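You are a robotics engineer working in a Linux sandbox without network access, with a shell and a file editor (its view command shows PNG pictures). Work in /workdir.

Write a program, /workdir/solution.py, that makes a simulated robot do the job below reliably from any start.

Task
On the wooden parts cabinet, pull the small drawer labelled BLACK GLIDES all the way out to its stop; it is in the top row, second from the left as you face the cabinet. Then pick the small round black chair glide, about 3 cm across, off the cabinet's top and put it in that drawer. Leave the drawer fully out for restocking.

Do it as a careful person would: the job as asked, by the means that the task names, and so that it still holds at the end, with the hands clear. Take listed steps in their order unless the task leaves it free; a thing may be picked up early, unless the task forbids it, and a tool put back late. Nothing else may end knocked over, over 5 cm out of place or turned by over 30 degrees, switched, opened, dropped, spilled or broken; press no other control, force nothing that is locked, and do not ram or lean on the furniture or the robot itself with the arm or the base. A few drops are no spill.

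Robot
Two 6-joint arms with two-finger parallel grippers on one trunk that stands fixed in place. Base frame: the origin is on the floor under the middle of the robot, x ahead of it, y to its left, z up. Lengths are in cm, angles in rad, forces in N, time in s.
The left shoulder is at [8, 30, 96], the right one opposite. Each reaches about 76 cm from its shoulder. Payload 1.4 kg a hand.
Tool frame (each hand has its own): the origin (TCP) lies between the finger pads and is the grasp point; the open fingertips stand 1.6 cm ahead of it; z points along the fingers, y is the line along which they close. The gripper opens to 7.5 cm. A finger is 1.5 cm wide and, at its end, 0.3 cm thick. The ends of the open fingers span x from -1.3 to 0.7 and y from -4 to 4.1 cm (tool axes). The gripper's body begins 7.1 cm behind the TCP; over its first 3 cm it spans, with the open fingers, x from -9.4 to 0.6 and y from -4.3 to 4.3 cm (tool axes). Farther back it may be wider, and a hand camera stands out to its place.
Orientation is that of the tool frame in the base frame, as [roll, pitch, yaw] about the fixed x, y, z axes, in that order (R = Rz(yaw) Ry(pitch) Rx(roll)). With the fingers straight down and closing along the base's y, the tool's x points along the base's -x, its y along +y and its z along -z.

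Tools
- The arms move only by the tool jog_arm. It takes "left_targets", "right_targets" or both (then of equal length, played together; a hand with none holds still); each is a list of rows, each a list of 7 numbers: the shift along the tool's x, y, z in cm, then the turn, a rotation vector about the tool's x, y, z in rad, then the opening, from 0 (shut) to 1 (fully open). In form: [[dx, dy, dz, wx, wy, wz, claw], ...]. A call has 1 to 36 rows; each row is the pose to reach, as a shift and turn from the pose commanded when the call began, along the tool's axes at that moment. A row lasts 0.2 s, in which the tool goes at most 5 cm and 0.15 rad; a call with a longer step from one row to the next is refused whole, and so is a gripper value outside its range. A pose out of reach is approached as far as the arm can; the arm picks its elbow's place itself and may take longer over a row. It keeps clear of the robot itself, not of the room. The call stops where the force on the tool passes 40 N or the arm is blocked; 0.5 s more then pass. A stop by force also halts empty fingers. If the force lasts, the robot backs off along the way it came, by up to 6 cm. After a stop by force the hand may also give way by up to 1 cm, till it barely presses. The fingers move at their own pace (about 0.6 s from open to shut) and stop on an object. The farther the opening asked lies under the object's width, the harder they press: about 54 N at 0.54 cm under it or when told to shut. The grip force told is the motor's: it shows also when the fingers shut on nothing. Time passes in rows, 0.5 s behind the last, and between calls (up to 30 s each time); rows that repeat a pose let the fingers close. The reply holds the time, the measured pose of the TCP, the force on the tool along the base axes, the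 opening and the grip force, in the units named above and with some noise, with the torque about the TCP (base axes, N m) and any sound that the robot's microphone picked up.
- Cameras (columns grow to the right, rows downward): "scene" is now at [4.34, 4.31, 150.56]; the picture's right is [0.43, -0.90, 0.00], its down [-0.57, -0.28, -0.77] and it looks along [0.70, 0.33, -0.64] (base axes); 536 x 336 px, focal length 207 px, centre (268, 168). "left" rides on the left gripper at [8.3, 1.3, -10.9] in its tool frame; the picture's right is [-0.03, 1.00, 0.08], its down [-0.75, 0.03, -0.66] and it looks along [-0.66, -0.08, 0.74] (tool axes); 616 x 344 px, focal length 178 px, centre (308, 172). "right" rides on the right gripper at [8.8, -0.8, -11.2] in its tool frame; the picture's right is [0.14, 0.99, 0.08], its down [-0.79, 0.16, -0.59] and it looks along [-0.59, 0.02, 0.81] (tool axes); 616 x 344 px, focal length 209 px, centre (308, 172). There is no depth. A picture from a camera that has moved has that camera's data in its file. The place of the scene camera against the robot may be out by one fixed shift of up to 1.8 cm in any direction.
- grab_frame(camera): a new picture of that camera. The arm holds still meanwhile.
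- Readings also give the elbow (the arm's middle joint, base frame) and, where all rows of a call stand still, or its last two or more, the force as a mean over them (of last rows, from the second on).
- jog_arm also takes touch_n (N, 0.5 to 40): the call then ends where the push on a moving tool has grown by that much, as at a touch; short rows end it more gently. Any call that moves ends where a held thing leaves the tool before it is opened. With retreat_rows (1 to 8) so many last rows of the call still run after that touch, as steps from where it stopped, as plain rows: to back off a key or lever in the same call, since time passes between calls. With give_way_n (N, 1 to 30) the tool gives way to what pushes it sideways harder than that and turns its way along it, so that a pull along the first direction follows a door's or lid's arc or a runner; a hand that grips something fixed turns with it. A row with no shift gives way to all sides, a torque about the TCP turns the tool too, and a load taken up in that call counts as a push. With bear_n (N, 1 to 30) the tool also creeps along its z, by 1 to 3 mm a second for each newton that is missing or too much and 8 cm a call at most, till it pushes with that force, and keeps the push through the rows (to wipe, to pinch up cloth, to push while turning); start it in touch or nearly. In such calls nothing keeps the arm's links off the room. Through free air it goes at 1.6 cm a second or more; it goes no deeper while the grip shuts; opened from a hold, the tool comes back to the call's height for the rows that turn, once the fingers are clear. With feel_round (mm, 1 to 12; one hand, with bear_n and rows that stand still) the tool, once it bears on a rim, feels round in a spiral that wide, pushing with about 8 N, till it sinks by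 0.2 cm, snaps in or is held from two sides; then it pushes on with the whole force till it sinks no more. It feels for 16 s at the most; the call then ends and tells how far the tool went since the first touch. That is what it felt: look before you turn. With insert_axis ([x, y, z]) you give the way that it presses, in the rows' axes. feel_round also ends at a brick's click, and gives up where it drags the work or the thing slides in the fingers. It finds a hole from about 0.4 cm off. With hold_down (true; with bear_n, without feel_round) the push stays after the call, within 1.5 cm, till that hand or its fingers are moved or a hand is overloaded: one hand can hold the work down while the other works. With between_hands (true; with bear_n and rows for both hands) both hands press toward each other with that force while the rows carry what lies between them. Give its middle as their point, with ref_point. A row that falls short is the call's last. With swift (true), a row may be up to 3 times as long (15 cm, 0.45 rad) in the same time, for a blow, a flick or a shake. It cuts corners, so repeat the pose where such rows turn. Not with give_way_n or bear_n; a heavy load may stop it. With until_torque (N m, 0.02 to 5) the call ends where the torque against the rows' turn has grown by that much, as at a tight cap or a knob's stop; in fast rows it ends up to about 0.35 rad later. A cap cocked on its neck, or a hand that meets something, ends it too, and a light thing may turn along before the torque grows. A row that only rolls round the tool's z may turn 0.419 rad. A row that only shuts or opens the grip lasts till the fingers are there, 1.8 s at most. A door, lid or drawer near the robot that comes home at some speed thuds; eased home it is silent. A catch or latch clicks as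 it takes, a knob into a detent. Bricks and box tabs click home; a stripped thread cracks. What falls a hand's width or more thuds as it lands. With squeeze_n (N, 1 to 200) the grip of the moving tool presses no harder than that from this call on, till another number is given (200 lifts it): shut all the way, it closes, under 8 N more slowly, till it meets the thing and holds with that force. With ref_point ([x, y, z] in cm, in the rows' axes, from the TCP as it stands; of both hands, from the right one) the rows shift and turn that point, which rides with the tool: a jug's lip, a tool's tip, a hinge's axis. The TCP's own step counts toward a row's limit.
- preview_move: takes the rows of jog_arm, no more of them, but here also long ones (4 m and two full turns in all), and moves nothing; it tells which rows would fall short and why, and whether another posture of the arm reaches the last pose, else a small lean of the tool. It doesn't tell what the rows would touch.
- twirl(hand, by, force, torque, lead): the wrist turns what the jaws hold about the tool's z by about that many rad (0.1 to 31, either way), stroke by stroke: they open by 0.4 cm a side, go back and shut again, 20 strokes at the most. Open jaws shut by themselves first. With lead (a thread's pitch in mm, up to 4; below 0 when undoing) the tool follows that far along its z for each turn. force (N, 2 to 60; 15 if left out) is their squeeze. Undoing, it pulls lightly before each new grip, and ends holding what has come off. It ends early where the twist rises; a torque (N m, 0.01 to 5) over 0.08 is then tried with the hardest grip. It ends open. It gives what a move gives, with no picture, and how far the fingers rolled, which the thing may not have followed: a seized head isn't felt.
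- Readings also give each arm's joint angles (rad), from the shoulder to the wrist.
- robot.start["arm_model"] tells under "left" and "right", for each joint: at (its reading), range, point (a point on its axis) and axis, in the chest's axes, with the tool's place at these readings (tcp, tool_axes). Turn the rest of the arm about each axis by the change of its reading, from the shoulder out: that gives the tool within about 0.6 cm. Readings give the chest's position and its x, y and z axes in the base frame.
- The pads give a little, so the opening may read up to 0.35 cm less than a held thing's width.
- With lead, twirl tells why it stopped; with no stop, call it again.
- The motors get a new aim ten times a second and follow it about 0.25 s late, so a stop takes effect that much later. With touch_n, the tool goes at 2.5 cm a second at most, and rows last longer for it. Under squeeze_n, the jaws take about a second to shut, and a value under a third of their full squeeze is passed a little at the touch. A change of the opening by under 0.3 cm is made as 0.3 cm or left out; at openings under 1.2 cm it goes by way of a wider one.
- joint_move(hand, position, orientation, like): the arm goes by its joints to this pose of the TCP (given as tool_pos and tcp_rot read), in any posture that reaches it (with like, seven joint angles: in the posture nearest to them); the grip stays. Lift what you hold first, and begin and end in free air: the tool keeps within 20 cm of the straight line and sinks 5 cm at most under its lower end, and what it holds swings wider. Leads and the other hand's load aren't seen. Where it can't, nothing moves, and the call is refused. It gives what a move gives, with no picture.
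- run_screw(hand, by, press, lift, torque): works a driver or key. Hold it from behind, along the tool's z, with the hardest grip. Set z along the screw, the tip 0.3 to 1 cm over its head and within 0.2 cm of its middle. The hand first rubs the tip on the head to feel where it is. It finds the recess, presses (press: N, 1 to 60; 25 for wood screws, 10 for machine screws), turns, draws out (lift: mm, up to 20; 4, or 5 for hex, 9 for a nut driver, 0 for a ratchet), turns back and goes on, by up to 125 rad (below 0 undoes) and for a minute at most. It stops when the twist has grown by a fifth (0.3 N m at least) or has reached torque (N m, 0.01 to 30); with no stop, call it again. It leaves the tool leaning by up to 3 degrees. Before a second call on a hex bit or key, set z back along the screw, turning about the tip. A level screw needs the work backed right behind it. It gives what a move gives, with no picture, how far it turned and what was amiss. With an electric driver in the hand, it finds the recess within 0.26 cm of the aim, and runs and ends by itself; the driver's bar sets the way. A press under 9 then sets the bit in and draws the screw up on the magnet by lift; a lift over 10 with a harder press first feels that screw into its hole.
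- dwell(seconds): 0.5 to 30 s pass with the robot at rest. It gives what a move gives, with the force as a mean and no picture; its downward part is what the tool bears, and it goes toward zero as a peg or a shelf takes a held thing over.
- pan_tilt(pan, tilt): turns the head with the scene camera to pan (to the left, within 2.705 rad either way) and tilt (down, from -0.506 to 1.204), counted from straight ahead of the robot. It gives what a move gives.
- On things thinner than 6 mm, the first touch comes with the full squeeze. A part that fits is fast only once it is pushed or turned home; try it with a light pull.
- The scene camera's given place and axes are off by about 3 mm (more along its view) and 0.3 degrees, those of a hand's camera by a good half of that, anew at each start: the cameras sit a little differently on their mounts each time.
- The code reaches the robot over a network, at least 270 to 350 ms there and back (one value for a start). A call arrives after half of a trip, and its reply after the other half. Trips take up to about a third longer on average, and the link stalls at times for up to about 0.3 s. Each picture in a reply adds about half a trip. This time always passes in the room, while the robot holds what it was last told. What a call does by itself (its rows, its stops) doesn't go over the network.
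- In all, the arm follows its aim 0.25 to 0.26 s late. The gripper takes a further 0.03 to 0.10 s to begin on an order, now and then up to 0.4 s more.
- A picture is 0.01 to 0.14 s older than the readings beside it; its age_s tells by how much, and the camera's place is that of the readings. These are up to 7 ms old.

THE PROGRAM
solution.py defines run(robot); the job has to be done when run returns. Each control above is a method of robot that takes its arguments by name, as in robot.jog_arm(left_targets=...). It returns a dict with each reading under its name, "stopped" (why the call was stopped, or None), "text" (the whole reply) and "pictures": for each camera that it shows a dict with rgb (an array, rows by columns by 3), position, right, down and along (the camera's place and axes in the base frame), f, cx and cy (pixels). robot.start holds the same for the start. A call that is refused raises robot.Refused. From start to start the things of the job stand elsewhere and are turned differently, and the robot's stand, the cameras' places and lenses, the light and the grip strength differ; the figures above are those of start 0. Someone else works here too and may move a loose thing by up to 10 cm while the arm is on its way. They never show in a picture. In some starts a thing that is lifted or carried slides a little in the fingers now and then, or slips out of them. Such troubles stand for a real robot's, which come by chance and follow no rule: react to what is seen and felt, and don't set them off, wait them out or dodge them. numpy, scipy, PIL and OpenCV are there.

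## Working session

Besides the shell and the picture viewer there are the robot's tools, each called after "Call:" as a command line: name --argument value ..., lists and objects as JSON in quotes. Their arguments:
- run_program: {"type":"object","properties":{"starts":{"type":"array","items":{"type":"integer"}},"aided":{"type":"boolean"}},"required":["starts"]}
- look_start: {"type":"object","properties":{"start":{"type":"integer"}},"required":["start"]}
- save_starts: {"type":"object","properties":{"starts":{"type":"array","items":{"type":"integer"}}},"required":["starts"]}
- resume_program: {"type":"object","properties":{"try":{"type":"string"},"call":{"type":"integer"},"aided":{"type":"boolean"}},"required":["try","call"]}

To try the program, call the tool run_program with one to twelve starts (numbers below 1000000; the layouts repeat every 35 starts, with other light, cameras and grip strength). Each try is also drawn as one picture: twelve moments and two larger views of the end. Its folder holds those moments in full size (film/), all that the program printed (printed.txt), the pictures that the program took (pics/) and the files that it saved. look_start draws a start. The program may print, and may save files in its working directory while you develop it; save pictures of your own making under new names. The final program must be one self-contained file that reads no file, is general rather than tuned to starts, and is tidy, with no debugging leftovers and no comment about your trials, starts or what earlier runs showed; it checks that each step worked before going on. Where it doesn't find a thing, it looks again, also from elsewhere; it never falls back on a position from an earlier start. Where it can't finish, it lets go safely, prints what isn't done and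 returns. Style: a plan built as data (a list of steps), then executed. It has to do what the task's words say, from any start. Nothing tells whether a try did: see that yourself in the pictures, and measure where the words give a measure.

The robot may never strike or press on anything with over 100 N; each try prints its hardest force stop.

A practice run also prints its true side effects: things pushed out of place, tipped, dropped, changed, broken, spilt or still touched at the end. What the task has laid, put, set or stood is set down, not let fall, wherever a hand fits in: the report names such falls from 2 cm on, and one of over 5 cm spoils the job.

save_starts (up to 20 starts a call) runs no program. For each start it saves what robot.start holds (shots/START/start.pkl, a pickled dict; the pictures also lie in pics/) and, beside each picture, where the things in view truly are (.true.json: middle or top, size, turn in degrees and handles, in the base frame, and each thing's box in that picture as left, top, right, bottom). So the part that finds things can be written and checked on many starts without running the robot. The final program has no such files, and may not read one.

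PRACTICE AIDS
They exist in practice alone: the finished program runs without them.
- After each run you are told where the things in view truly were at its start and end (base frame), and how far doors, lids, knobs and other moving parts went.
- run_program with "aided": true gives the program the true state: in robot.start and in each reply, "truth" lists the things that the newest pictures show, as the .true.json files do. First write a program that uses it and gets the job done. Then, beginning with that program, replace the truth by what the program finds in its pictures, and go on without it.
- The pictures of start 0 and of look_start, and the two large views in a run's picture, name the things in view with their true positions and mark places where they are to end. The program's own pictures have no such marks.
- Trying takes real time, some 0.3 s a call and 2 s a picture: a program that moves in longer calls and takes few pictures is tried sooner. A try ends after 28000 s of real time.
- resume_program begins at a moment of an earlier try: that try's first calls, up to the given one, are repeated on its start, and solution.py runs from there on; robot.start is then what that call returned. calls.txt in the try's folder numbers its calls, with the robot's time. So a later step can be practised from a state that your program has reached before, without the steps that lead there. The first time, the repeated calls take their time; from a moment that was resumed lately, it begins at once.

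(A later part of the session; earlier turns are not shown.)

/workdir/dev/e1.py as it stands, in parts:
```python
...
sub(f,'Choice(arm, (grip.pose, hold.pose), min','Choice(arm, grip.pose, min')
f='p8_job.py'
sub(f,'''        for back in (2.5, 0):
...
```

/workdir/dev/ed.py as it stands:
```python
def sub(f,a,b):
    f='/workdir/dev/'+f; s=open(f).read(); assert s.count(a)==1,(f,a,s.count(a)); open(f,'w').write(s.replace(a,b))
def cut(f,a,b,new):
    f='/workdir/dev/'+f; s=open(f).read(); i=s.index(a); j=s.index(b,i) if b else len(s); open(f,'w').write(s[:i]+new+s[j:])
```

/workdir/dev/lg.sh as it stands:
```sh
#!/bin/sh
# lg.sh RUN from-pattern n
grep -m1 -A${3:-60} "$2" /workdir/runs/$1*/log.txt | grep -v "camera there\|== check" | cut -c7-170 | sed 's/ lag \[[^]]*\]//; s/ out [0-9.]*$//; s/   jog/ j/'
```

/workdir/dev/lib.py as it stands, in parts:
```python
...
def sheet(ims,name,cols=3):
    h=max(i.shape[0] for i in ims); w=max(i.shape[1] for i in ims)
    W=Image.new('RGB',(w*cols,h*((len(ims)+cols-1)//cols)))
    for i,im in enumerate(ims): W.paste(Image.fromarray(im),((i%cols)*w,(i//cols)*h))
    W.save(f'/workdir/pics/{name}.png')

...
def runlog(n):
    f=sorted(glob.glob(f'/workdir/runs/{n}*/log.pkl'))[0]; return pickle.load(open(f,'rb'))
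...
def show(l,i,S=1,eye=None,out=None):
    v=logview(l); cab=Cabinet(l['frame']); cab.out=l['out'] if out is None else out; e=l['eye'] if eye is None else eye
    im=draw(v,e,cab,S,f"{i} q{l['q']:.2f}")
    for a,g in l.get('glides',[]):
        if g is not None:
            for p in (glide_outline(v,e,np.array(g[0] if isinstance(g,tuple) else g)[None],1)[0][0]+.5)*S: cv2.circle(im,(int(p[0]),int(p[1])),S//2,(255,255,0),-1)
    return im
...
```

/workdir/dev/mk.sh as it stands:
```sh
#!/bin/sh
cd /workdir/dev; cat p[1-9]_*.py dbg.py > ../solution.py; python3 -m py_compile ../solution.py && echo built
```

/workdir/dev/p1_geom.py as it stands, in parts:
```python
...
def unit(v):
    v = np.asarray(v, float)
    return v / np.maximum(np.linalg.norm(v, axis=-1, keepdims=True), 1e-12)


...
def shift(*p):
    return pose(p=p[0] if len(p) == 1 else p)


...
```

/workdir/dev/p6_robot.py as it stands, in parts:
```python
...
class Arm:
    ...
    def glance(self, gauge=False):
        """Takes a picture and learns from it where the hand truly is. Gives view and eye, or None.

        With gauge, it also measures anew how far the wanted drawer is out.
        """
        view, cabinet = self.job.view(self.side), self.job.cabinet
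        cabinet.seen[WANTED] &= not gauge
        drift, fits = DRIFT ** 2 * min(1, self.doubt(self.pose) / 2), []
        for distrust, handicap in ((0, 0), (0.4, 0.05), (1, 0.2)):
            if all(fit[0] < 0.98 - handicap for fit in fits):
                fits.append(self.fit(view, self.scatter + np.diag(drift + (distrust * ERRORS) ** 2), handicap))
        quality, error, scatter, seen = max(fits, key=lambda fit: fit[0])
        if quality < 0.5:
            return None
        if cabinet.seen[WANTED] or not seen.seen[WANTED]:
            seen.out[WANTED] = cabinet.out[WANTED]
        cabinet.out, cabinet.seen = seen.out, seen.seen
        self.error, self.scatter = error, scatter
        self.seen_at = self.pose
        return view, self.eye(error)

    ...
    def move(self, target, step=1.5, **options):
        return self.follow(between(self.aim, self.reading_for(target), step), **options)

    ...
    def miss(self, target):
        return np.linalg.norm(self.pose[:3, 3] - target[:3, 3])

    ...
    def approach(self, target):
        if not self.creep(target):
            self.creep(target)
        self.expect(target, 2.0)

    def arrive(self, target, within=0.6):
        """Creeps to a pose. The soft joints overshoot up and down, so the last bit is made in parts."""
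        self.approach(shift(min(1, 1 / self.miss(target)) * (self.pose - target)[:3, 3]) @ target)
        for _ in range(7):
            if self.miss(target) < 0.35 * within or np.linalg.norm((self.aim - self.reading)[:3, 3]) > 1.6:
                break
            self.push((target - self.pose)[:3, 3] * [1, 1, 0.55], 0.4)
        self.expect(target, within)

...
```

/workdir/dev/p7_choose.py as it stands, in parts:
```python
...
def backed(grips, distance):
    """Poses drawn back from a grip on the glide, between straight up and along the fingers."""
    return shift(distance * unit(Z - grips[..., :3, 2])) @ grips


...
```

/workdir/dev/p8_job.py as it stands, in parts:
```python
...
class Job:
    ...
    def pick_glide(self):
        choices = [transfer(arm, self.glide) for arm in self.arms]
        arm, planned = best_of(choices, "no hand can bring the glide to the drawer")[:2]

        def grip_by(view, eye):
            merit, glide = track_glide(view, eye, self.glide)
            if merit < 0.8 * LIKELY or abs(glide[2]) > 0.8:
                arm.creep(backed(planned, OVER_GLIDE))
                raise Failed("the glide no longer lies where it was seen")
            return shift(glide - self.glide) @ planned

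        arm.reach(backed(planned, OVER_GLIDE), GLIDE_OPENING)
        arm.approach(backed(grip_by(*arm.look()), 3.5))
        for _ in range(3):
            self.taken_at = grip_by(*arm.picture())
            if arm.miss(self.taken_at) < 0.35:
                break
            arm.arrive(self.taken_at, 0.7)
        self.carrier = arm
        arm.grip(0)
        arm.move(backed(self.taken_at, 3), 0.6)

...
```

View /workdir/pics/a.png

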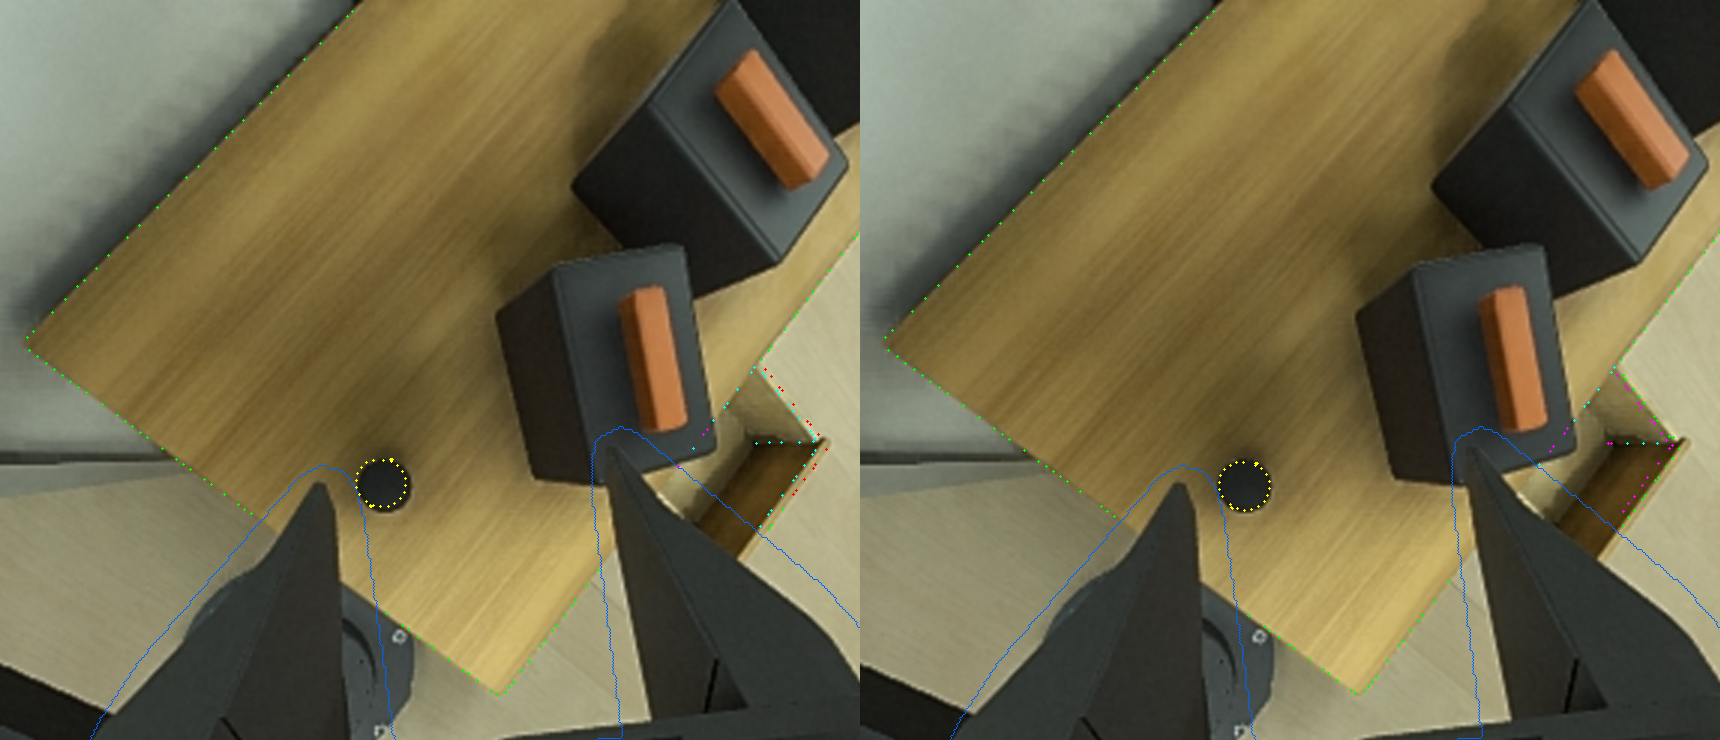

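```bash
cd /workdir/dev && sed -i 's/(0.4, 0.05), (1, 0.2)/(0.4, 0.1), (1, 0.2)/' p6_robot.py && ./mk.sh
```

```text
built
```

Call:
run_program --starts '[5,8,9,10]'

```text
start 5: the program ran to its end; ended at 234 s after 83 calls; force stops 0; side effects: none; picture: runs/018_start5/film.png
truly, at the start (base frame, cm): black glides drawer middle [59.4, 16.3, 86.6], slid to 3.03 (shut 0.0, open 16.4); felt glide middle [41.1, 19.4, 95.5], turned 34.0 degrees; white glides drawer middle [45.7, 20.7, 86.6], slid to 0.0 (shut 0.0, open 16.4); speaker battery middle [52.0, 13.9, 99.8], turned -40.0 degrees; beech plugs ten drawer middle [45.7, 20.7, 78.1], slid to 0.0 (shut 0.0, open 16.4); speaker battery middle [64.1, 15.4, 99.8], turned -2.0 degrees; beech plugs twelve drawer middle [59.7, 19.3, 78.1], slid to 0.0 (shut 0.0, open 16.4); beech keys sixty drawer middle [45.7, 20.7, 69.6], slid to 0.0 (shut 0.0, open 16.4); brown glides drawer middle [73.6, 18.0, 86.6], slid to 0.0 (shut 0.0, open 16.4); beech keys seventy drawer middle [59.7, 19.3, 69.6], slid to 0.0 (shut 0.0, open 16.4); speaker battery middle [77.1, 14.2, 99.8], turned -5.0 degrees; beech shims six drawer middle [45.7, 20.7, 61.1], slid to 0.0 (shut 0.0, open 16.4); beech plugs fourteen drawer middle [73.6, 18.0, 78.1], slid to 0.0 (shut 0.0, open 16.4); six millimetre beech shim middle [45.7, 21.6, 59.4], turned -9.0 degrees
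truly, at the end (base frame, cm): black glides drawer middle [58.1, 3.0, 86.6], slid to 16.4 (shut 0.0, open 16.4); felt glide middle [60.0, -0.2, 85.4], turned -19.0 degrees; cab a top [58.2, 4.0, 84.6], turned -5.0 degrees; white glides drawer middle [45.7, 20.7, 86.6], slid to 0.0 (shut 0.0, open 16.4); beech plugs ten drawer middle [45.7, 20.7, 78.1], slid to 0.0 (shut 0.0, open 16.4); speaker battery middle [52.0, 13.9, 99.8], turned -40.0 degrees; beech keys sixty drawer middle [45.7, 20.7, 69.6], slid to 0.0 (shut 0.0, open 16.4)
truly, parts that move: black glides drawer slides from 0 (shut) to 164 (open) mm: 30.3 at the start, 30.3 to 164 on the way, 164 at the end; white glides drawer slides from 0 (shut) to 164 (open) mm: 0 at the start, 0 to 0 on the way, 0 at the end; beech plugs ten drawer slides from 0 (shut) to 164 (open) mm: 0 at the start, 0 to 0 on the way, 0 at the end; beech plugs twelve drawer slides from 0 (shut) to 164 (open) mm: 0 at the start, 0 to 0 on the way, 0 at the end; beech keys sixty drawer slides from 0 (shut) to 164 (open) mm: 0 at the start, 0 to 0 on the way, 0 at the end; brown glides drawer slides from 0 (shut) to 164 (open) mm: 0 at the start, 0 to 0 on the way, 0 at the end; beech keys seventy drawer slides from 0 (shut) to 164 (open) mm: 0 at the start, 0 to 0 on the way, 0 at the end; beech shims six drawer slides from 0 (shut) to 164 (open) mm: 0 at the start, 0 to 0 on the way, 0 at the end
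Done: the glide lies in the drawer, and the drawer is fully out.

start 8: the program ran to its end; ended at 226 s after 82 calls; force stops 0; side effects: none; picture: runs/018_start8/film.png
truly, at the start (base frame, cm): black glides drawer middle [64.4, 4.2, 86.6], slid to 2.94 (shut 0.0, open 16.4); felt glide middle [56.1, 24.4, 95.6], turned -81.0 degrees; size sixteen beech plug middle [65.0, -26.4, 77.0], turned -88.0 degrees; size sixteen beech plug middle [64.6, -21.4, 77.0], turned -86.0 degrees; beige glides drawer middle [69.1, -37.5, 86.6], slid to 3.13 (shut 0.0, open 16.4); beech plugs sixteen drawer middle [67.7, -23.6, 78.1], slid to 2.91 (shut 0.0, open 16.4); grey glides drawer middle [70.6, -23.2, 86.6], slid to 0.0 (shut 0.0, open 16.4); speaker battery middle [65.8, -12.2, 99.8], turned -83.0 degrees; beech keys forty drawer middle [72.2, -37.1, 78.1], slid to 0.0 (shut 0.0, open 16.4); size sixteen beech plug middle [73.0, -25.5, 77.0], turned -78.0 degrees; brown glides drawer middle [69.0, -9.3, 86.6], slid to 0.0 (shut 0.0, open 16.4); size sixteen beech plug middle [72.4, -20.5, 77.0], turned -78.0 degrees; battery charger middle [72.7, -43.3, 97.6], turned -83.0 degrees; beech knobs twenty-five drawer middle [70.6, -23.2, 69.6], slid to 0.0 (shut 0.0, open 16.4); white glides drawer middle [65.7, 18.5, 86.6], slid to 0.0 (shut 0.0, open 16.4); beech plugs fourteen drawer middle [69.0, -9.3, 78.1], slid to 0.0 (shut 0.0, open 16.4)
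truly, at the end (base frame, cm): black glides drawer middle [51.0, 2.7, 86.6], slid to 16.4 (shut 0.0, open 16.4); felt glide middle [47.7, 0.9, 85.5], turned -137.0 degrees; cab a top [52.1, 2.8, 84.6], turned -83.0 degrees
truly, parts that move: black glides drawer slides from 0 (shut) to 164 (open) mm: 29.4 at the start, 29.4 to 164 on the way, 164 at the end; beige glides drawer slides from 0 (shut) to 164 (open) mm: 31.3 at the start, 31.3 to 31.3 on the way, 31.3 at the end; beech plugs sixteen drawer slides from 0 (shut) to 164 (open) mm: 29.1 at the start, 29.1 to 29.1 on the way, 29.1 at the end; grey glides drawer slides from 0 (shut) to 164 (open) mm: 0 at the start, 0 to 0 on the way, 0 at the end; beech keys forty drawer slides from 0 (shut) to 164 (open) mm: 0 at the start, 0 to 0 on the way, 0 at the end; brown glides drawer slides from 0 (shut) to 164 (open) mm: 0 at the start, 0 to 0 on the way, 0 at the end; beech knobs twenty-five drawer slides from 0 (shut) to 164 (open) mm: 0 at the start, 0 to 0 on the way, 0 at the end; white glides drawer slides from 0 (shut) to 164 (open) mm: 0 at the start, 0 to 0 on the way, 0 at the end
pick the glide up: the glide no longer lies where it was seen
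Done: the glide lies in the drawer, and the drawer is fully out.

start 9: the program ran to its end; ended at 233 s after 81 calls; force stops 0; side effects: none; picture: runs/018_start9/film.png
truly, at the start (base frame, cm): black glides drawer middle [59.4, 34.6, 88.3], slid to 0.0 (shut 0.0, open 16.4); felt glide middle [50.4, 30.4, 97.3], turned -169.0 degrees; speaker battery middle [57.7, 27.3, 101.5], turned -16.0 degrees; white glides drawer middle [45.4, 34.8, 88.3], slid to 0.0 (shut 0.0, open 16.4); beech plugs ten drawer middle [45.4, 34.8, 79.8], slid to 0.0 (shut 0.0, open 16.4); speaker battery middle [73.2, 23.4, 101.5], turned 2.0 degrees; beech plugs twelve drawer middle [59.4, 34.6, 79.8], slid to 0.0 (shut 0.0, open 16.4); brown glides drawer middle [73.4, 34.4, 88.3], slid to 0.0 (shut 0.0, open 16.4); beech keys sixty drawer middle [45.4, 34.8, 71.3], slid to 0.0 (shut 0.0, open 16.4); beech keys seventy drawer middle [59.3, 31.5, 71.3], slid to 3.09 (shut 0.0, open 16.4); beech plugs fourteen drawer middle [73.4, 34.4, 79.8], slid to 0.0 (shut 0.0, open 16.4); sixty millimetre beech tenon key middle [49.2, 38.8, 69.8], turned 114.0 degrees; seventy millimetre beech tenon key middle [61.7, 27.6, 69.8], turned 86.0 degrees; seventy millimetre beech tenon key middle [61.9, 37.2, 69.8], turned 85.0 degrees; speaker battery middle [86.2, 23.2, 101.5], turned -1.0 degrees; beech knobs twenty drawer middle [73.3, 31.2, 71.3], slid to 3.2 (shut 0.0, open 16.4)
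truly, at the end (base frame, cm): black glides drawer middle [59.1, 18.2, 88.3], slid to 16.4 (shut 0.0, open 16.4); felt glide middle [61.1, 13.0, 87.2], turned -154.0 degrees; cab a top [59.1, 19.2, 86.4], turned -1.0 degrees; white glides drawer middle [45.4, 34.8, 88.3], slid to 0.0 (shut 0.0, open 16.4); beech plugs ten drawer middle [45.4, 34.8, 79.8], slid to 0.0 (shut 0.0, open 16.4); beech keys sixty drawer middle [45.4, 34.8, 71.3], slid to 0.0 (shut 0.0, open 16.4); speaker battery middle [57.7, 27.3, 101.5], turned -16.0 degrees
truly, parts that move: black glides drawer slides from 0 (shut) to 164 (open) mm: 0 at the start, 0 to 164 on the way, 164 at the end; white glides drawer slides from 0 (shut) to 164 (open) mm: 0 at the start, 0 to 0 on the way, 0 at the end; beech plugs ten drawer slides from 0 (shut) to 164 (open) mm: 0 at the start, 0 to 0 on the way, 0 at the end; beech plugs twelve drawer slides from 0 (shut) to 164 (open) mm: 0 at the start, 0 to 0 on the way, 0 at the end; brown glides drawer slides from 0 (shut) to 164 (open) mm: 0 at the start, 0 to 0 on the way, 0 at the end; beech keys sixty drawer slides from 0 (shut) to 164 (open) mm: 0 at the start, 0 to 0 on the way, 0 at the end; beech keys seventy drawer slides from 0 (shut) to 164 (open) mm: 30.9 at the start, 30.9 to 30.9 on the way, 30.9 at the end; beech plugs fourteen drawer slides from 0 (shut) to 164 (open) mm: 0 at the start, 0 to 0 on the way, 0 at the end
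Done: the glide lies in the drawer, and the drawer is fully out.

start 10: the program ran to its end; ended at 282 s after 100 calls; force stops 0; side effects: none; picture: runs/018_start10/film.png
truly, at the start (base frame, cm): black glides drawer middle [65.7, 7.9, 86.7], slid to 0.0 (shut 0.0, open 16.4); felt glide middle [59.4, 13.7, 95.6], turned 103.0 degrees; white glides drawer middle [56.5, 18.4, 86.7], slid to 0.0 (shut 0.0, open 16.4); beech plugs ten drawer middle [54.2, 16.4, 78.2], slid to 3.06 (shut 0.0, open 16.4); size ten beech plug middle [56.4, 21.6, 77.1], turned -44.0 degrees; beech keys sixty drawer middle [54.6, 16.8, 69.7], slid to 2.52 (shut 0.0, open 16.4); speaker battery middle [68.2, -8.6, 99.9], turned -46.0 degrees; beech shims six drawer middle [56.5, 18.4, 61.2], slid to 0.0 (shut 0.0, open 16.4); speaker battery middle [59.6, 3.3, 99.9], turned -7.0 degrees; speaker battery middle [76.8, -18.3, 99.9], turned -49.0 degrees; size twelve beech plug middle [65.6, 11.1, 77.1], turned -44.0 degrees; beech plugs twelve drawer middle [63.4, 5.9, 78.2], slid to 3.05 (shut 0.0, open 16.4); size sixteen oak plug middle [50.7, 16.5, 51.6], turned -48.0 degrees; brown glides drawer middle [75.0, -2.7, 86.7], slid to 0.0 (shut 0.0, open 16.4)
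truly, at the end (base frame, cm): black glides drawer middle [53.4, -2.9, 86.7], slid to 16.4 (shut 0.0, open 16.4); felt glide middle [50.0, -6.4, 85.5], turned 86.0 degrees; cab a top [54.2, -2.2, 84.7], turned -49.0 degrees; white glides drawer middle [56.5, 18.4, 86.7], slid to 0.0 (shut 0.0, open 16.4)
truly, parts that move: black glides drawer slides from 0 (shut) to 164 (open) mm: 0 at the start, 0 to 164 on the way, 164 at the end; white glides drawer slides from 0 (shut) to 164 (open) mm: 0 at the start, 0 to 0 on the way, 0 at the end; beech plugs ten drawer slides from 0 (shut) to 164 (open) mm: 30.6 at the start, 30.6 to 30.6 on the way, 30.6 at the end; beech keys sixty drawer slides from 0 (shut) to 164 (open) mm: 25.2 at the start, 25.2 to 25.2 on the way, 25.2 at the end; beech shims six drawer slides from 0 (shut) to 164 (open) mm: 0 at the start, 0 to 0 on the way, 0 at the end; beech plugs twelve drawer slides from 0 (shut) to 164 (open) mm: 30.5 at the start, 30.5 to 30.5 on the way, 30.5 at the end; brown glides drawer slides from 0 (shut) to 164 (open) mm: 0 at the start, 0 to 0 on the way, 0 at the end; beech plugs fourteen drawer slides from 0 (shut) to 164 (open) mm: 0 at the start, 0 to 0 on the way, 0 at the end
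pick the glide up: the glide no longer lies where it was seen
Done: the glide lies in the drawer, and the drawer is fully out.
```

```bash
cd /workdir/dev && ./lg.sh 018_start10 "pick the glide" 75
```

```text
 == pick the glide up pick_glide
 CHOOSE he glide to the drawer [('l',1.21,0.31),('r',-0.42,-4.99)] -> l [-8.9,10.9,2] z[0.41,0.44,-0.8] y[-0.74,0.67,-0.02]
 j r 36  [-2.27,-46.76,7.45] F [0,1,2] w 7.5 
 j r 4  [-3.8,-49.47,4.39] F [2,-1,3] w 7.5 
 j l 3  [-48.45,-9.03,3.83] F [-1,1,2] w 4.6 
 j l 24  [-11.88,9.35,8.51] F [-7,-4,-5] w 4.6 
 LOOK 7 l q 0.9 d [-0.45,-0.69,0.65] [0.4,1.6,-0.5] dq [1.1,0.6,-1]
 j l 3  [-10.52,9.39,7.7] F [-8,-4,-5] w 4.6 
 LOOK 8 l q 0.86 0.77 d [0.02,-0.02,-0.01] [0.1,-0.1,-0] dq [1,0.7,-1]
 GLIDE 8 None 0.0
 j l 1 T [-10.39,9.49,7.87] F [-7,-3,-4] w 4.6 
 FAILED 0 the glide no longer lies where it was seen
 == find the glide find_glide
 j l 22  [-25.41,3.15,21.43] F [1,2,2] w 4.6 
 j l 3  [-25.47,3.02,21.41] F [1,2,3] w 7.5 
 LOOK 9 l q 0.73 0.69 0.56 d [-0.1,0.04,-0.03] [0.2,-0,0.1] dq [0.8,0.8,-1]
 GLIDE 9 [0.44,15.35,0] 0.86
 j l 15  [-33.36,11.99,15.04] F [1,4,4] w 7.5 
 LOOK 10 l q 0.87 0.76 d [-0.02,-0.15,-0.24] [0.1,0.2,-0.2] dq [0.6,1.1,-1.1]
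 GLIDE 10 [0.62,15.28,0] 0.85
 == pick the glide up pick_glide
 CHOOSE he glide to the drawer [('l',0.56,-0.65),('r',-2.15,-10.92)] -> l [-0.2,15.1,2] z[0.75,0.24,-0.62] y[-0.37,0.93,-0.09]
 j l 3  [-33.4,11.79,14.64] F [0,1,1] w 4.6 
 j l 35  [-5.39,14.6,8.81] F [8,6,4] w 4.6 
 LOOK 11 l q 0.87 0.65 d [0.01,-0.04,-0.23] [-0.2,0.2,-0.1] dq [0.6,1.1,-1]
 j l 4  [-2.88,14.3,7.69] F [-8,-6,-4] w 4.6 
 LOOK 12 l q 0.89 d [-0.04,0.11,0.1] [0.3,-0.1,0.1] dq [0.5,1.1,-1.2]
 GLIDE 12 [0.55,15.09,0.04] 0.81
 j l 6 T [-1.73,14.37,5.66] F [-12,-9,-4] w 4.6 
 GLIDE 13 [0.62,15.14,0.26] 0.77
 j l 5 T [-0.83,14.94,3.68] F [-8,-4,-1] w 4.59 
 j l 3  [0.06,15.48,3.19] F [-8,-4,-2] w 4.59 
 j l 3  [0.08,15.46,1.91] F [6,7,3] w 4.58 
 j l 2  [0.02,15.27,1.93] F [7,7,3] w 4.59 
 GLIDE 14 [0.58,15.09,0.31] 0.45
 j l 4 T [0.01,15.4,2.32] F [-12,-9,-2] w 4.6 
 j l 2  [0.23,15.17,1.98] F [13,9,3] w 4.59 
 j l 2  [0.17,15.13,1.93] F [8,7,2] w 4.59 
 j l 2  [-0.28,14.84,1.96] F [8,6,2] w 4.6 
 j l 1  [-0.56,14.58,2.01] F [-6,-3,-2] w 4.6 
 j l 2  [-0.11,14.67,2.87] F [-9,-6,-3] w 4.59 
 j l 1  [-0.04,14.76,2.83] F [-6,-3,-1] w 4.59 
 j l 1  [0.1,14.88,2.26] F [5,4,3] w 4.59 
 GLIDE 15 [0.58,15.1,0.23] 0.6
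 j l 3  [0.09,14.78,2.17] F [4,3,3] w 2.68 
 j l 6  [-1,14.31,3.11] F [9,6,0] w 2.68 
 == carry the glide to the drawer carry_glide
 CHOOSE 't get into the drawer [('l',1.22,0.11)] -> l [0,-8.2,-8] z[0.6,0.05,-0.8] y[0.01,1,0.07]
 j l 22  [-0.33,-9.16,5.65] F [7,1,4] w 2.67 
 == set the glide down in it set_glide_down
 LOOK 16 l q 0.76 0.64 0.54 d [0.06,0.04,-0.06] [0,0,0.1] dq [0.4,1.1,-1.2]
 j l 8 T [-0.07,-9.31,1.84] F [-5,-1,-1] w 2.67 
 LOOK 17 l q 0.68 0.58 0.47 d [0.03,0.02,0] [0,-0,0] dq [0.5,1.1,-1.2]
 j l 16 T [0.12,-8.76,-5.2] F [2,0,2] w 2.67 
 j l 2  [0.1,-8.77,-5.6] F [-6,-1,0] w 2.67 
 j l 2  [-0.03,-8.78,-6.13] F [-0,-1,2] w 2.67 
 j l 2  [0.08,-8.73,-6.5] F [0,-0,2] w 2.67 
 j l 2  [0.16,-8.72,-6.93] F [0,-1,2] w 2.67 
 j l 2  [-0.02,-8.69,-7.61] F [3,-1,2] w 2.67 
 j l 2  [0.21,-8.67,-7.63] F [3,1,3] w 2.67 
 j l 2  [0.41,-8.62,-7.68] F [3,-1,5] w 2.67 
 j l 2  [0.4,-8.61,-7.64] F [1,0,2] w 2.67 
 j l 3  [0.24,-8.44,-7.72] F [-2,0,0] w 3.67 
 j l 9 T [-0.23,-8.65,-5.51] F [-1,-0,-3] w 3.67 
 j l 9  [-0.08,-9.32,4.36] F [-1,1,-0] w 3.67 
 j l 18  [-2.79,-10.73,5.88] F [9,-1,3] w 3.67 
 j l 3  [-2.81,-10.71,5.75] F [4,1,2] w 7.46 
 LOOK 18 l q 0.84 0.8 d [0.03,-0.06,0.02] [0.1,-0.2,0.1] dq [0.3,1.3,-1.1]
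 GLIDE 18 [0.36,-9.12,-10.07] 0.67
```

```bash
cd /workdir/dev && grep -A24 "LOOK 12" /workdir/runs/018_start10/log.txt | grep jog | cut -c10-75
```

```text
jog l 6 T [-1.73,14.37,5.66] lag [-0.2,-0.1,0.6] F [-12,-9,-4] w 4
jog l 5 T [-0.83,14.94,3.68] lag [-0.4,0.1,0.8] F [-8,-4,-1] w 4.5
jog l 3  [0.06,15.48,3.19] lag [-0.3,0.7,1.1] F [-8,-4,-2] w 4.59 
jog l 3  [0.08,15.46,1.91] lag [-0.2,1.3,0.3] F [6,7,3] w 4.58 
jog l 2  [0.02,15.27,1.93] lag [-0.1,1.7,0.2] F [7,7,3] w 4.59 
jog l 4 T [0.01,15.4,2.32] lag [-0.2,0.1,0.7] F [-12,-9,-2] w 4.6 
jog l 2  [0.23,15.17,1.98] lag [0.1,0.4,0.4] F [13,9,3] w 4.59 
jog l 2  [0.17,15.13,1.93] lag [0.4,0.7,0.2] F [8,7,2] w 4.59 
jog l 2  [-0.28,14.84,1.96] lag [0.2,0.8,0] F [8,6,2] w 4.6 
jog l 1  [-0.56,14.58,2.01] lag [-0.2,0.5,-0.1] F [-6,-3,-2] w 4.6
jog l 2  [-0.11,14.67,2.87] lag [-0.3,0.4,0.6] F [-9,-6,-3] w 4.59
jog l 1  [-0.04,14.76,2.83] lag [-0.2,0.3,0.9] F [-6,-3,-1] w 4.59
jog l 1  [0.1,14.88,2.26] lag [-0,0.3,0.6] F [5,4,3] w 4.59 
jog l 3  [0.09,14.78,2.17] lag [-0,0.2,0.6] F [4,3,3] w 2.68 
jog l 6  [-1,14.31,3.11] lag [0.2,-0.2,-1.4] F [9,6,0] w 2.68 
jog l 22  [-0.33,-9.16,5.65] lag [-0,0.1,0.4] F [7,1,4] w 2.67 
```

```bash
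cd /workdir/dev && python3 - <<'EOF'
from ed import *
sub('p6_robot.py','''        self.approach(shift(min(1, 1 / self.miss(target)) * (self.pose - target)[:3, 3]) @ target)
''','''        if self.miss(target) > 1.2:
            self.approach(shift(unit((self.pose - target)[:3, 3])) @ target)
''')
sub('p8_job.py','arm.move(backed(self.taken_at, 3), 0.6)','arm.move(backed(self.taken_at, 4), 0.6)')
EOF
./mk.sh
```

```text
built
```

Call:
run_program --starts '[12,15,17,20,24]'

```text
start 12: the program ran to its end; ended at 410 s after 138 calls; force stops 0; side effects: none; picture: runs/019_start12/film.png
truly, at the start (base frame, cm): black glides drawer middle [69.5, -15.6, 87.3], slid to 0.0 (shut 0.0, open 16.4); felt glide middle [74.9, 0.5, 96.2], turned -11.0 degrees; battery charger middle [37.8, -51.9, 98.3], turned -131.0 degrees; beige glides drawer middle [42.0, -47.3, 87.3], slid to 0.0 (shut 0.0, open 16.4); battery charger lead middle [46.8, -62.0, 100.5]; beech keys forty drawer middle [42.0, -47.3, 78.8], slid to 0.0 (shut 0.0, open 16.4); grey glides drawer middle [48.9, -34.7, 87.3], slid to 3.04 (shut 0.0, open 16.4); speaker battery middle [52.5, -29.9, 100.4], turned -131.0 degrees; beech shims three drawer middle [30.8, -56.1, 70.3], slid to 2.75 (shut 0.0, open 16.4); beech knobs thirty drawer middle [42.0, -47.3, 70.3], slid to 0.0 (shut 0.0, open 16.4); beech plugs sixteen drawer middle [51.2, -36.7, 78.8], slid to 0.0 (shut 0.0, open 16.4); beech knobs twenty-five drawer middle [51.2, -36.7, 70.3], slid to 0.0 (shut 0.0, open 16.4); brown glides drawer middle [60.4, -26.2, 87.3], slid to 0.0 (shut 0.0, open 16.4)
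truly, at the end (base frame, cm): black glides drawer middle [57.1, -4.8, 87.3], slid to 16.4 (shut 0.0, open 16.4); felt glide middle [74.9, 0.5, 96.2], turned -11.0 degrees; cab a top [57.9, -5.5, 85.3], turned -131.0 degrees; battery charger middle [37.8, -51.9, 98.3], turned -131.0 degrees; battery charger power switch middle [34.0, -56.3, 100.2], turned to 0.0 degrees (shut 0.0, open 90.0); beige glides drawer middle [42.0, -47.3, 87.3], slid to 0.0 (shut 0.0, open 16.4); beech plugs eight drawer middle [32.9, -57.9, 87.3], slid to 0.0 (shut 0.0, open 16.4); grey glides drawer middle [48.9, -34.7, 87.3], slid to 3.04 (shut 0.0, open 16.4); speaker battery middle [52.5, -29.9, 100.4], turned -131.0 degrees; beech keys forty drawer middle [42.0, -47.3, 78.8], slid to 0.0 (shut 0.0, open 16.4); beech keys fifty drawer middle [32.9, -57.9, 78.8], slid to 0.0 (shut 0.0, open 16.4); three millimetre beech shim middle [27.1, -52.9, 68.4], turned -134.0 degrees; beech plugs sixteen drawer middle [51.2, -36.7, 78.8], slid to 0.0 (shut 0.0, open 16.4); beech shims three drawer middle [30.8, -56.1, 70.3], slid to 2.75 (shut 0.0, open 16.4); beech knobs thirty drawer middle [42.0, -47.3, 70.3], slid to 0.0 (shut 0.0, open 16.4); three millimetre beech shim middle [31.5, -56.6, 68.4], turned -134.0 degrees
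truly, parts that move: black glides drawer slides from 0 (shut) to 164 (open) mm: 0 at the start, 0 to 164 on the way, 164 at the end; beige glides drawer slides from 0 (shut) to 164 (open) mm: 0 at the start, 0 to 0 on the way, 0 at the end; beech keys forty drawer slides from 0 (shut) to 164 (open) mm: 0 at the start, 0 to 0 on the way, 0 at the end; grey glides drawer slides from 0 (shut) to 164 (open) mm: 30.4 at the start, 30.4 to 30.4 on the way, 30.4 at the end; beech shims three drawer slides from 0 (shut) to 164 (open) mm: 27.5 at the start, 27.5 to 27.5 on the way, 27.5 at the end; beech knobs thirty drawer slides from 0 (shut) to 164 (open) mm: 0 at the start, 0 to 0 on the way, 0 at the end; beech plugs sixteen drawer slides from 0 (shut) to 164 (open) mm: 0 at the start, 0 to 0 on the way, 0 at the end; beech knobs twenty-five drawer slides from 0 (shut) to 164 (open) mm: 0 at the start, 0 to 0 on the way, 0 at the end
pick the glide up: the glide no longer lies where it was seen
pick the glide up: the glide no longer lies where it was seen
pick the glide up: the glide no longer lies where it was seen
pick the glide up: the glide no longer lies where it was seen
pick the glide up: the glide no longer lies where it was seen
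pick the glide up: the glide no longer lies where it was seen
pick the glide up: the glide no longer lies where it was seen
pick the glide up: the glide no longer lies where it was seen
Not done: pick the glide up; carry the glide to the drawer; set the glide down in it; leave the drawer fully out; take the hands away.

start 15: the program ran to its end; ended at 211 s after 67 calls; force stops 0; side effects: none; picture: runs/019_start15/film.png
truly, at the start (base frame, cm): black glides drawer middle [64.9, -0.1, 88.0], slid to 0.0 (shut 0.0, open 16.4); speaker battery middle [60.9, 10.7, 101.2], turned -104.0 degrees; white glides drawer middle [66.1, 13.9, 88.0], slid to 0.0 (shut 0.0, open 16.4); grey glides drawer middle [62.5, -28.0, 88.0], slid to 0.0 (shut 0.0, open 16.4); beech plugs ten drawer middle [66.1, 13.9, 79.5], slid to 0.0 (shut 0.0, open 16.4); beige glides drawer middle [61.4, -41.9, 88.0], slid to 0.0 (shut 0.0, open 16.4); beech plugs sixteen drawer middle [62.5, -28.0, 79.5], slid to 0.0 (shut 0.0, open 16.4); beech knobs twenty-five drawer middle [59.6, -27.7, 71.0], slid to 3.0 (shut 0.0, open 16.4); beech keys sixty drawer middle [63.5, 14.1, 71.0], slid to 2.56 (shut 0.0, open 16.4); beech keys forty drawer middle [61.4, -41.9, 79.5], slid to 0.0 (shut 0.0, open 16.4); speaker battery middle [60.0, -17.2, 101.2], turned -95.0 degrees; brown glides drawer middle [61.1, -13.8, 88.0], slid to 2.65 (shut 0.0, open 16.4); beech knobs thirty drawer middle [58.6, -41.7, 71.0], slid to 2.78 (shut 0.0, open 16.4); twenty-five millimetre beech knob middle [60.5, -27.8, 70.4], turned -100.0 degrees; battery charger middle [60.6, -48.0, 99.0], turned -95.0 degrees; six millimetre beech shim middle [58.2, 14.6, 60.8], turned -97.0 degrees
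truly, at the end (base frame, cm): black glides drawer middle [48.6, 1.3, 88.0], slid to 16.4 (shut 0.0, open 16.4); cab a top [49.6, 1.2, 86.0], turned -95.0 degrees; speaker battery middle [60.0, -17.2, 101.2], turned -95.0 degrees
truly, parts that move: black glides drawer slides from 0 (shut) to 164 (open) mm: 0 at the start, 0 to 164 on the way, 164 at the end; white glides drawer slides from 0 (shut) to 164 (open) mm: 0 at the start, 0 to 0 on the way, 0 at the end; grey glides drawer slides from 0 (shut) to 164 (open) mm: 0 at the start, 0 to 0 on the way, 0 at the end; beech plugs ten drawer slides from 0 (shut) to 164 (open) mm: 0 at the start, 0 to 0 on the way, 0 at the end; beige glides drawer slides from 0 (shut) to 164 (open) mm: 0 at the start, 0 to 0 on the way, 0 at the end; beech plugs sixteen drawer slides from 0 (shut) to 164 (open) mm: 0 at the start, 0 to 0 on the way, 0 at the end; beech knobs twenty-five drawer slides from 0 (shut) to 164 (open) mm: 30 at the start, 30 to 30 on the way, 30 at the end; beech keys sixty drawer slides from 0 (shut) to 164 (open) mm: 25.6 at the start, 25.6 to 25.6 on the way, 25.6 at the end
pick the glide up: no hand can bring the glide to the drawer
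pick the glide up: no hand can bring the glide to the drawer
pick the glide up: no hand can bring the glide to the drawer
pick the glide up: no hand can bring the glide to the drawer
pick the glide up: no hand can bring the glide to the drawer
pick the glide up: no hand can bring the glide to the drawer
pick the glide up: no hand can bring the glide to the drawer
pick the glide up: no hand can bring the glide to the drawer
Not done: pick the glide up; carry the glide to the drawer; set the glide down in it; leave the drawer fully out; take the hands away.

start 17: the program ran to its end; ended at 233 s after 88 calls; force stops 0; side effects: none; picture: runs/019_start17/film.png
truly, at the start (base frame, cm): black glides drawer middle [57.6, 1.2, 87.0], slid to 0.0 (shut 0.0, open 16.4); felt glide middle [56.3, 17.5, 95.9], turned 89.0 degrees; speaker battery middle [55.7, -30.3, 100.1], turned -87.0 degrees; grey glides drawer middle [59.0, -26.7, 87.0], slid to 0.0 (shut 0.0, open 16.4); speaker battery middle [55.0, -17.3, 100.1], turned -84.0 degrees; beech keys forty drawer middle [56.8, -40.9, 78.5], slid to 2.92 (shut 0.0, open 16.4); beech plugs sixteen drawer middle [59.0, -26.7, 78.5], slid to 0.0 (shut 0.0, open 16.4); white glides drawer middle [56.8, 15.2, 87.0], slid to 0.0 (shut 0.0, open 16.4); beige glides drawer middle [59.7, -40.7, 87.0], slid to 0.0 (shut 0.0, open 16.4); beech plugs ten drawer middle [56.8, 15.2, 78.5], slid to 0.0 (shut 0.0, open 16.4); brown glides drawer middle [58.3, -12.7, 87.0], slid to 0.0 (shut 0.0, open 16.4); beech knobs twenty-five drawer middle [59.0, -26.7, 70.0], slid to 0.0 (shut 0.0, open 16.4); beech plugs fourteen drawer middle [58.3, -12.7, 78.5], slid to 0.0 (shut 0.0, open 16.4); battery charger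 middle [59.5, -46.7, 98.1], turned -87.0 degrees; beech knobs thirty drawer middle [59.7, -40.7, 70.0], slid to 0.0 (shut 0.0, open 16.4); beech keys sixty drawer middle [56.8, 15.2, 70.0], slid to 0.0 (shut 0.0, open 16.4)
truly, at the end (base frame, cm): black glides drawer middle [41.2, 0.4, 87.0], slid to 16.4 (shut 0.0, open 16.4); felt glide middle [37.9, 0.8, 85.8], turned -2.0 degrees; cab a top [42.2, 0.4, 85.0], turned -87.0 degrees; speaker battery middle [55.7, -30.3, 100.1], turned -87.0 degrees; speaker battery middle [55.0, -17.3, 100.1], turned -84.0 degrees; grey glides drawer middle [59.0, -26.7, 87.0], slid to 0.0 (shut 0.0, open 16.4); forty millimetre beech tenon key middle [53.1, -43.5, 76.9], turned 0.0 degrees; white glides drawer middle [56.8, 15.2, 87.0], slid to 0.0 (shut 0.0, open 16.4)
truly, parts that move: black glides drawer slides from 0 (shut) to 164 (open) mm: 0 at the start, 0 to 164 on the way, 164 at the end; grey glides drawer slides from 0 (shut) to 164 (open) mm: 0 at the start, 0 to 0 on the way, 0 at the end; beech keys forty drawer slides from 0 (shut) to 164 (open) mm: 29.2 at the start, 29.2 to 29.2 on the way, 29.2 at the end; beech plugs sixteen drawer slides from 0 (shut) to 164 (open) mm: 0 at the start, 0 to 0 on the way, 0 at the end; white glides drawer slides from 0 (shut) to 164 (open) mm: 0 at the start, 0 to 0 on the way, 0 at the end; beige glides drawer slides from 0 (shut) to 164 (open) mm: 0 at the start, 0 to 0 on the way, 0 at the end; beech plugs ten drawer slides from 0 (shut) to 164 (open) mm: 0 at the start, 0 to 0 on the way, 0 at the end; brown glides drawer slides from 0 (shut) to 164 (open) mm: 0 at the start, 0 to 0 on the way, 0 at the end
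Done: the glide lies in the drawer, and the drawer is fully out.

start 20: the program ran to its end; ended at 184 s after 74 calls; force stops 0; side effects: none; picture: runs/019_start20/film.png
truly, at the start (base frame, cm): black glides drawer middle [56.9, 39.6, 88.2], slid to 2.59 (shut 0.0, open 16.4); felt glide middle [56.0, 43.3, 97.1], turned 29.0 degrees; beech plugs ten drawer middle [47.7, 50.1, 79.7], slid to 3.22 (shut 0.0, open 16.4); white glides drawer middle [50.2, 52.1, 88.2], slid to 0.0 (shut 0.0, open 16.4); beech keys sixty drawer middle [48.0, 50.3, 71.2], slid to 2.75 (shut 0.0, open 16.4); beech shims six drawer middle [50.2, 52.1, 62.7], slid to 0.0 (shut 0.0, open 16.4)
truly, at the end (base frame, cm): black glides drawer middle [46.2, 30.9, 88.2], slid to 16.39 (shut 0.0, open 16.4); felt glide middle [43.2, 29.0, 87.0], turned -7.0 degrees; cab a top [47.0, 31.5, 86.2], turned -51.0 degrees; speaker battery middle [52.7, 33.9, 101.4], turned -50.0 degrees; white glides drawer middle [50.2, 52.1, 88.2], slid to 0.0 (shut 0.0, open 16.4); beech plugs ten drawer middle [47.7, 50.1, 79.7], slid to 3.22 (shut 0.0, open 16.4); speaker battery middle [60.5, 24.5, 101.4], turned -48.0 degrees
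truly, parts that move: black glides drawer slides from 0 (shut) to 164 (open) mm: 25.9 at the start, 25.9 to 164 on the way, 163.9 at the end; beech plugs ten drawer slides from 0 (shut) to 164 (open) mm: 32.2 at the start, 32.2 to 32.2 on the way, 32.2 at the end; white glides drawer slides from 0 (shut) to 164 (open) mm: 0 at the start, 0 to 0 on the way, 0 at the end; beech keys sixty drawer slides from 0 (shut) to 164 (open) mm: 27.5 at the start, 27.5 to 27.5 on the way, 27.5 at the end; beech shims six drawer slides from 0 (shut) to 164 (open) mm: 0 at the start, 0 to 0 on the way, 0 at the end; beech plugs twelve drawer slides from 0 (shut) to 164 (open) mm: 0 at the start, 0 to 0 on the way, 0 at the end; brown glides drawer slides from 0 (shut) to 164 (open) mm: 0 at the start, 0 to 0 on the way, 0 at the end; beech plugs fourteen drawer slides from 0 (shut) to 164 (open) mm: 28.5 at the start, 28.5 to 28.5 on the way, 28.5 at the end
Done: the glide lies in the drawer, and the drawer is fully out.

start 24: the program ran to its end; ended at 249 s after 82 calls; force stops 0; side effects: none; picture: runs/019_start24/film.png
truly, at the start (base frame, cm): black glides drawer middle [51.7, 35.7, 87.2], slid to 0.0 (shut 0.0, open 16.4); felt glide middle [52.6, 55.4, 96.1], turned -2.0 degrees; white glides drawer middle [42.7, 46.5, 87.2], slid to 0.0 (shut 0.0, open 16.4); beech plugs ten drawer middle [42.7, 46.5, 78.7], slid to 0.0 (shut 0.0, open 16.4); speaker battery middle [58.2, 38.0, 100.3], turned -31.0 degrees; beech keys sixty drawer middle [42.7, 46.5, 70.2], slid to 0.0 (shut 0.0, open 16.4); beech plugs twelve drawer middle [51.7, 35.7, 78.7], slid to 0.0 (shut 0.0, open 16.4); beech keys seventy drawer middle [51.7, 35.7, 70.2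], slid to 0.0 (shut 0.0, open 16.4); brown glides drawer middle [60.6, 24.9, 87.2], slid to 0.0 (shut 0.0, open 16.4)
truly, at the end (base frame, cm): black glides drawer middle [39.0, 25.2, 87.2], slid to 16.4 (shut 0.0, open 16.4); felt glide middle [35.2, 23.7, 86.0], turned -89.0 degrees; cab a top [39.8, 25.9, 85.2], turned -50.0 degrees; white glides drawer middle [42.7, 46.5, 87.2], slid to 0.0 (shut 0.0, open 16.4); beech plugs ten drawer middle [42.7, 46.5, 78.7], slid to 0.0 (shut 0.0, open 16.4); beech plugs twelve drawer middle [51.7, 35.7, 78.7], slid to 0.0 (shut 0.0, open 16.4); beech keys sixty drawer middle [42.7, 46.5, 70.2], slid to 0.0 (shut 0.0, open 16.4); speaker battery middle [58.2, 38.0, 100.3], turned -31.0 degrees
truly, parts that move: black glides drawer slides from 0 (shut) to 164 (open) mm: 0 at the start, 0 to 164 on the way, 164 at the end; white glides drawer slides from 0 (shut) to 164 (open) mm: 0 at the start, 0 to 0 on the way, 0 at the end; beech plugs ten drawer slides from 0 (shut) to 164 (open) mm: 0 at the start, 0 to 0 on the way, 0 at the end; beech keys sixty drawer slides from 0 (shut) to 164 (open) mm: 0 at the start, 0 to 0 on the way, 0 at the end; beech plugs twelve drawer slides from 0 (shut) to 164 (open) mm: 0 at the start, 0 to 0 on the way, 0 at the end; beech keys seventy drawer slides from 0 (shut) to 164 (open) mm: 0 at the start, 0 to 0 on the way, 0 at the end; brown glides drawer slides from 0 (shut) to 164 (open) mm: 0 at the start, 0 to 0 on the way, 0 at the end; workshop light switch turns from 0 (shut) to 60 (open) degrees: 60 at the start, 60 to 60 on the way, 60 at the end
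pick the glide up: the glide no longer lies where it was seen
Done: the glide lies in the drawer, and the drawer is fully out.
```

```bash
cd /workdir/dev && ./lg.sh 019_start12 "find the glide" 24; grep "GLIDE" ../runs/019_start12/log.txt | awk '{printf "%s %s %s | ",$3,$4,$5}'; echo; ./lg.sh 019_start15 "find the glide" 14; cat sh.py
```

```text
 == find the glide find_glide
 j l 24  [-8.08,-12.52,20.22] F [7,-9,-7] w 7.51 
 LOOK 5 l q 0.95 d [0.2,0.04,0.14] [0.1,-0,-0.2] dq [-1.2,-0.1,2.4]
 GLIDE 5 [-15.81,5.91,0] 0.85
 j l 12  [3.92,-4.34,14.54] F [-2,4,3] w 7.51 
 LOOK 6 l q 0.89 d [-0.24,-0.08,-0.03] [-0.1,0.1,0.2] dq [-1.1,-0.1,2.2]
 GLIDE 6 [-16,5.99,0] 0.88
 == pick the glide up pick_glide
 CHOOSE he glide to the drawer [('l',0.88,-0.95),('r',-0.52,-5.72)] -> l [-15.8,5.4,1.1] z[-0.25,0.96,-0.12] y[-0.97,-0.25,0]
 j l 3  [3.64,-4.36,14.44] F [0,0,2] w 4.61 
 j l 30  [-14.99,1.33,6.03] F [2,-6,0] w 4.61 
 LOOK 7 l q 1.0 d [0.13,0.08,-0.14] [-0.1,-0.2,-0.1] dq [-1,-0.1,2.4]
 GLIDE 7 [-15.74,6.03,0.42] 0.46
 j l 5 T [-15.08,3.2,4.76] F [3,-11,-2] w 4.61 
 GLIDE 8 None 0.0
 j l 5 T [-14.74,1.77,4.52] F [-4,15,-1] w 4.61 
 FAILED 0 the glide no longer lies where it was seen
 == find the glide find_glide
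 j l 27  [-1.73,-7.93,17.49] F [-3,11,6] w 4.61 
 j l 3  [-1.83,-7.92,17.37] F [-1,4,3] w 7.51 
 LOOK 9 l q 0.86 0.76 d [-0.01,0.01,0.01] [0,0,0] dq [-1,-0,2.4]
5 [-15.81,5.91,0] 0.85 | 6 [-16,5.99,0] 0.88 | 7 [-15.74,6.03,0.42] 0.46 | 8 None 0.0 | 9 [-15.86,5.96,0] 0.87 | 10 [-15.78,6.06,0] 0.85 | 11 [-15.71,5.99,0.15] 0.83 | 12 None 0.0 | 13 [-15.84,5.93,0] 0.86 | 14 [-15.76,5.94,0] 0.86 | 16 [-15.79,5.95,0.05] 0.83 | 17 None 0.0 | 18 [-15.83,5.96,0] 0.86 | 19 [-15.95,5.88,0] 0.88 | 20 [-15.73,5.92,0.05] 0.89 | 21 None 0.0 | 22 [-15.83,5.93,0] 0.85 | 23 [-16.41,5.99,0] 0.73 | 25 [-15.77,5.93,0.4] 0.48 | 26 None 0.0 | 27 [-15.8,5.95,0] 0.85 | 28 [-16.03,5.94,0] 0.63 | 30 [-15.97,5.87,0.84] 0.69 | 31 [-15.78,5.87,0] 0.86 | 32 [-15.95,5.84,0] 0.89 | 34 [-15.76,5.89,0.22] 0.81 | 35 None 0.0 | 36 [-15.86,5.95,0] 0.86 | 37 [-15.69,6.1,0] 0.87 | 39 [-15.81,6.06,0.47] 0.8 | 40 None 0.0 | 
 == find the glide find_glide
 j l 31  [-25.2,-3.11,17.29] F [1,1,-1] w 7.5 
 LOOK 5 l q 0.93 d [-0.04,0.03,0.02] [-0,-0.1,0.1] dq [-3.7,0.6,0.2]
 GLIDE 5 [-11.88,17.05,0] 0.78
 j l 16  [-6.63,-8.78,19.36] F [-0,3,4] w 7.5 
 LOOK 6 l q 0.87 0.79 d [-0.12,0.03,0.05] [0,0,0.2] dq [-3.7,0.7,0.2]
 GLIDE 6 [9.95,23.77,0] 0.66
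 == pick the glide up pick_glide
 CHOOSE he glide to the drawer [('l',-0.46,-5.72),('r',-2.15,-10.91)]
 FAILED 0 no hand can bring the glide to the drawer
 == find the glide find_glide
from lib import *
st,L=runlog(sys.argv[1]); idx=eval(sys.argv[2]); S=int(sys.argv[3]) if len(sys.argv)>3 else 1
sheet([show(L[i],i,S) for i in idx],'a',1 if S>1 else 2 if len(idx)<=6 else 3)
```

```bash
cd /workdir/dev && python3 - <<'EOF'
from lib import *
A=runlog('019_start12')[1]; B=runlog('019_start15')[1]
sheet([show(A[i],i) for i in (7,8,11,12)]+[show(B[i],i) for i in (5,6)],'a',2)
EOF
```

```text
(no output)
```

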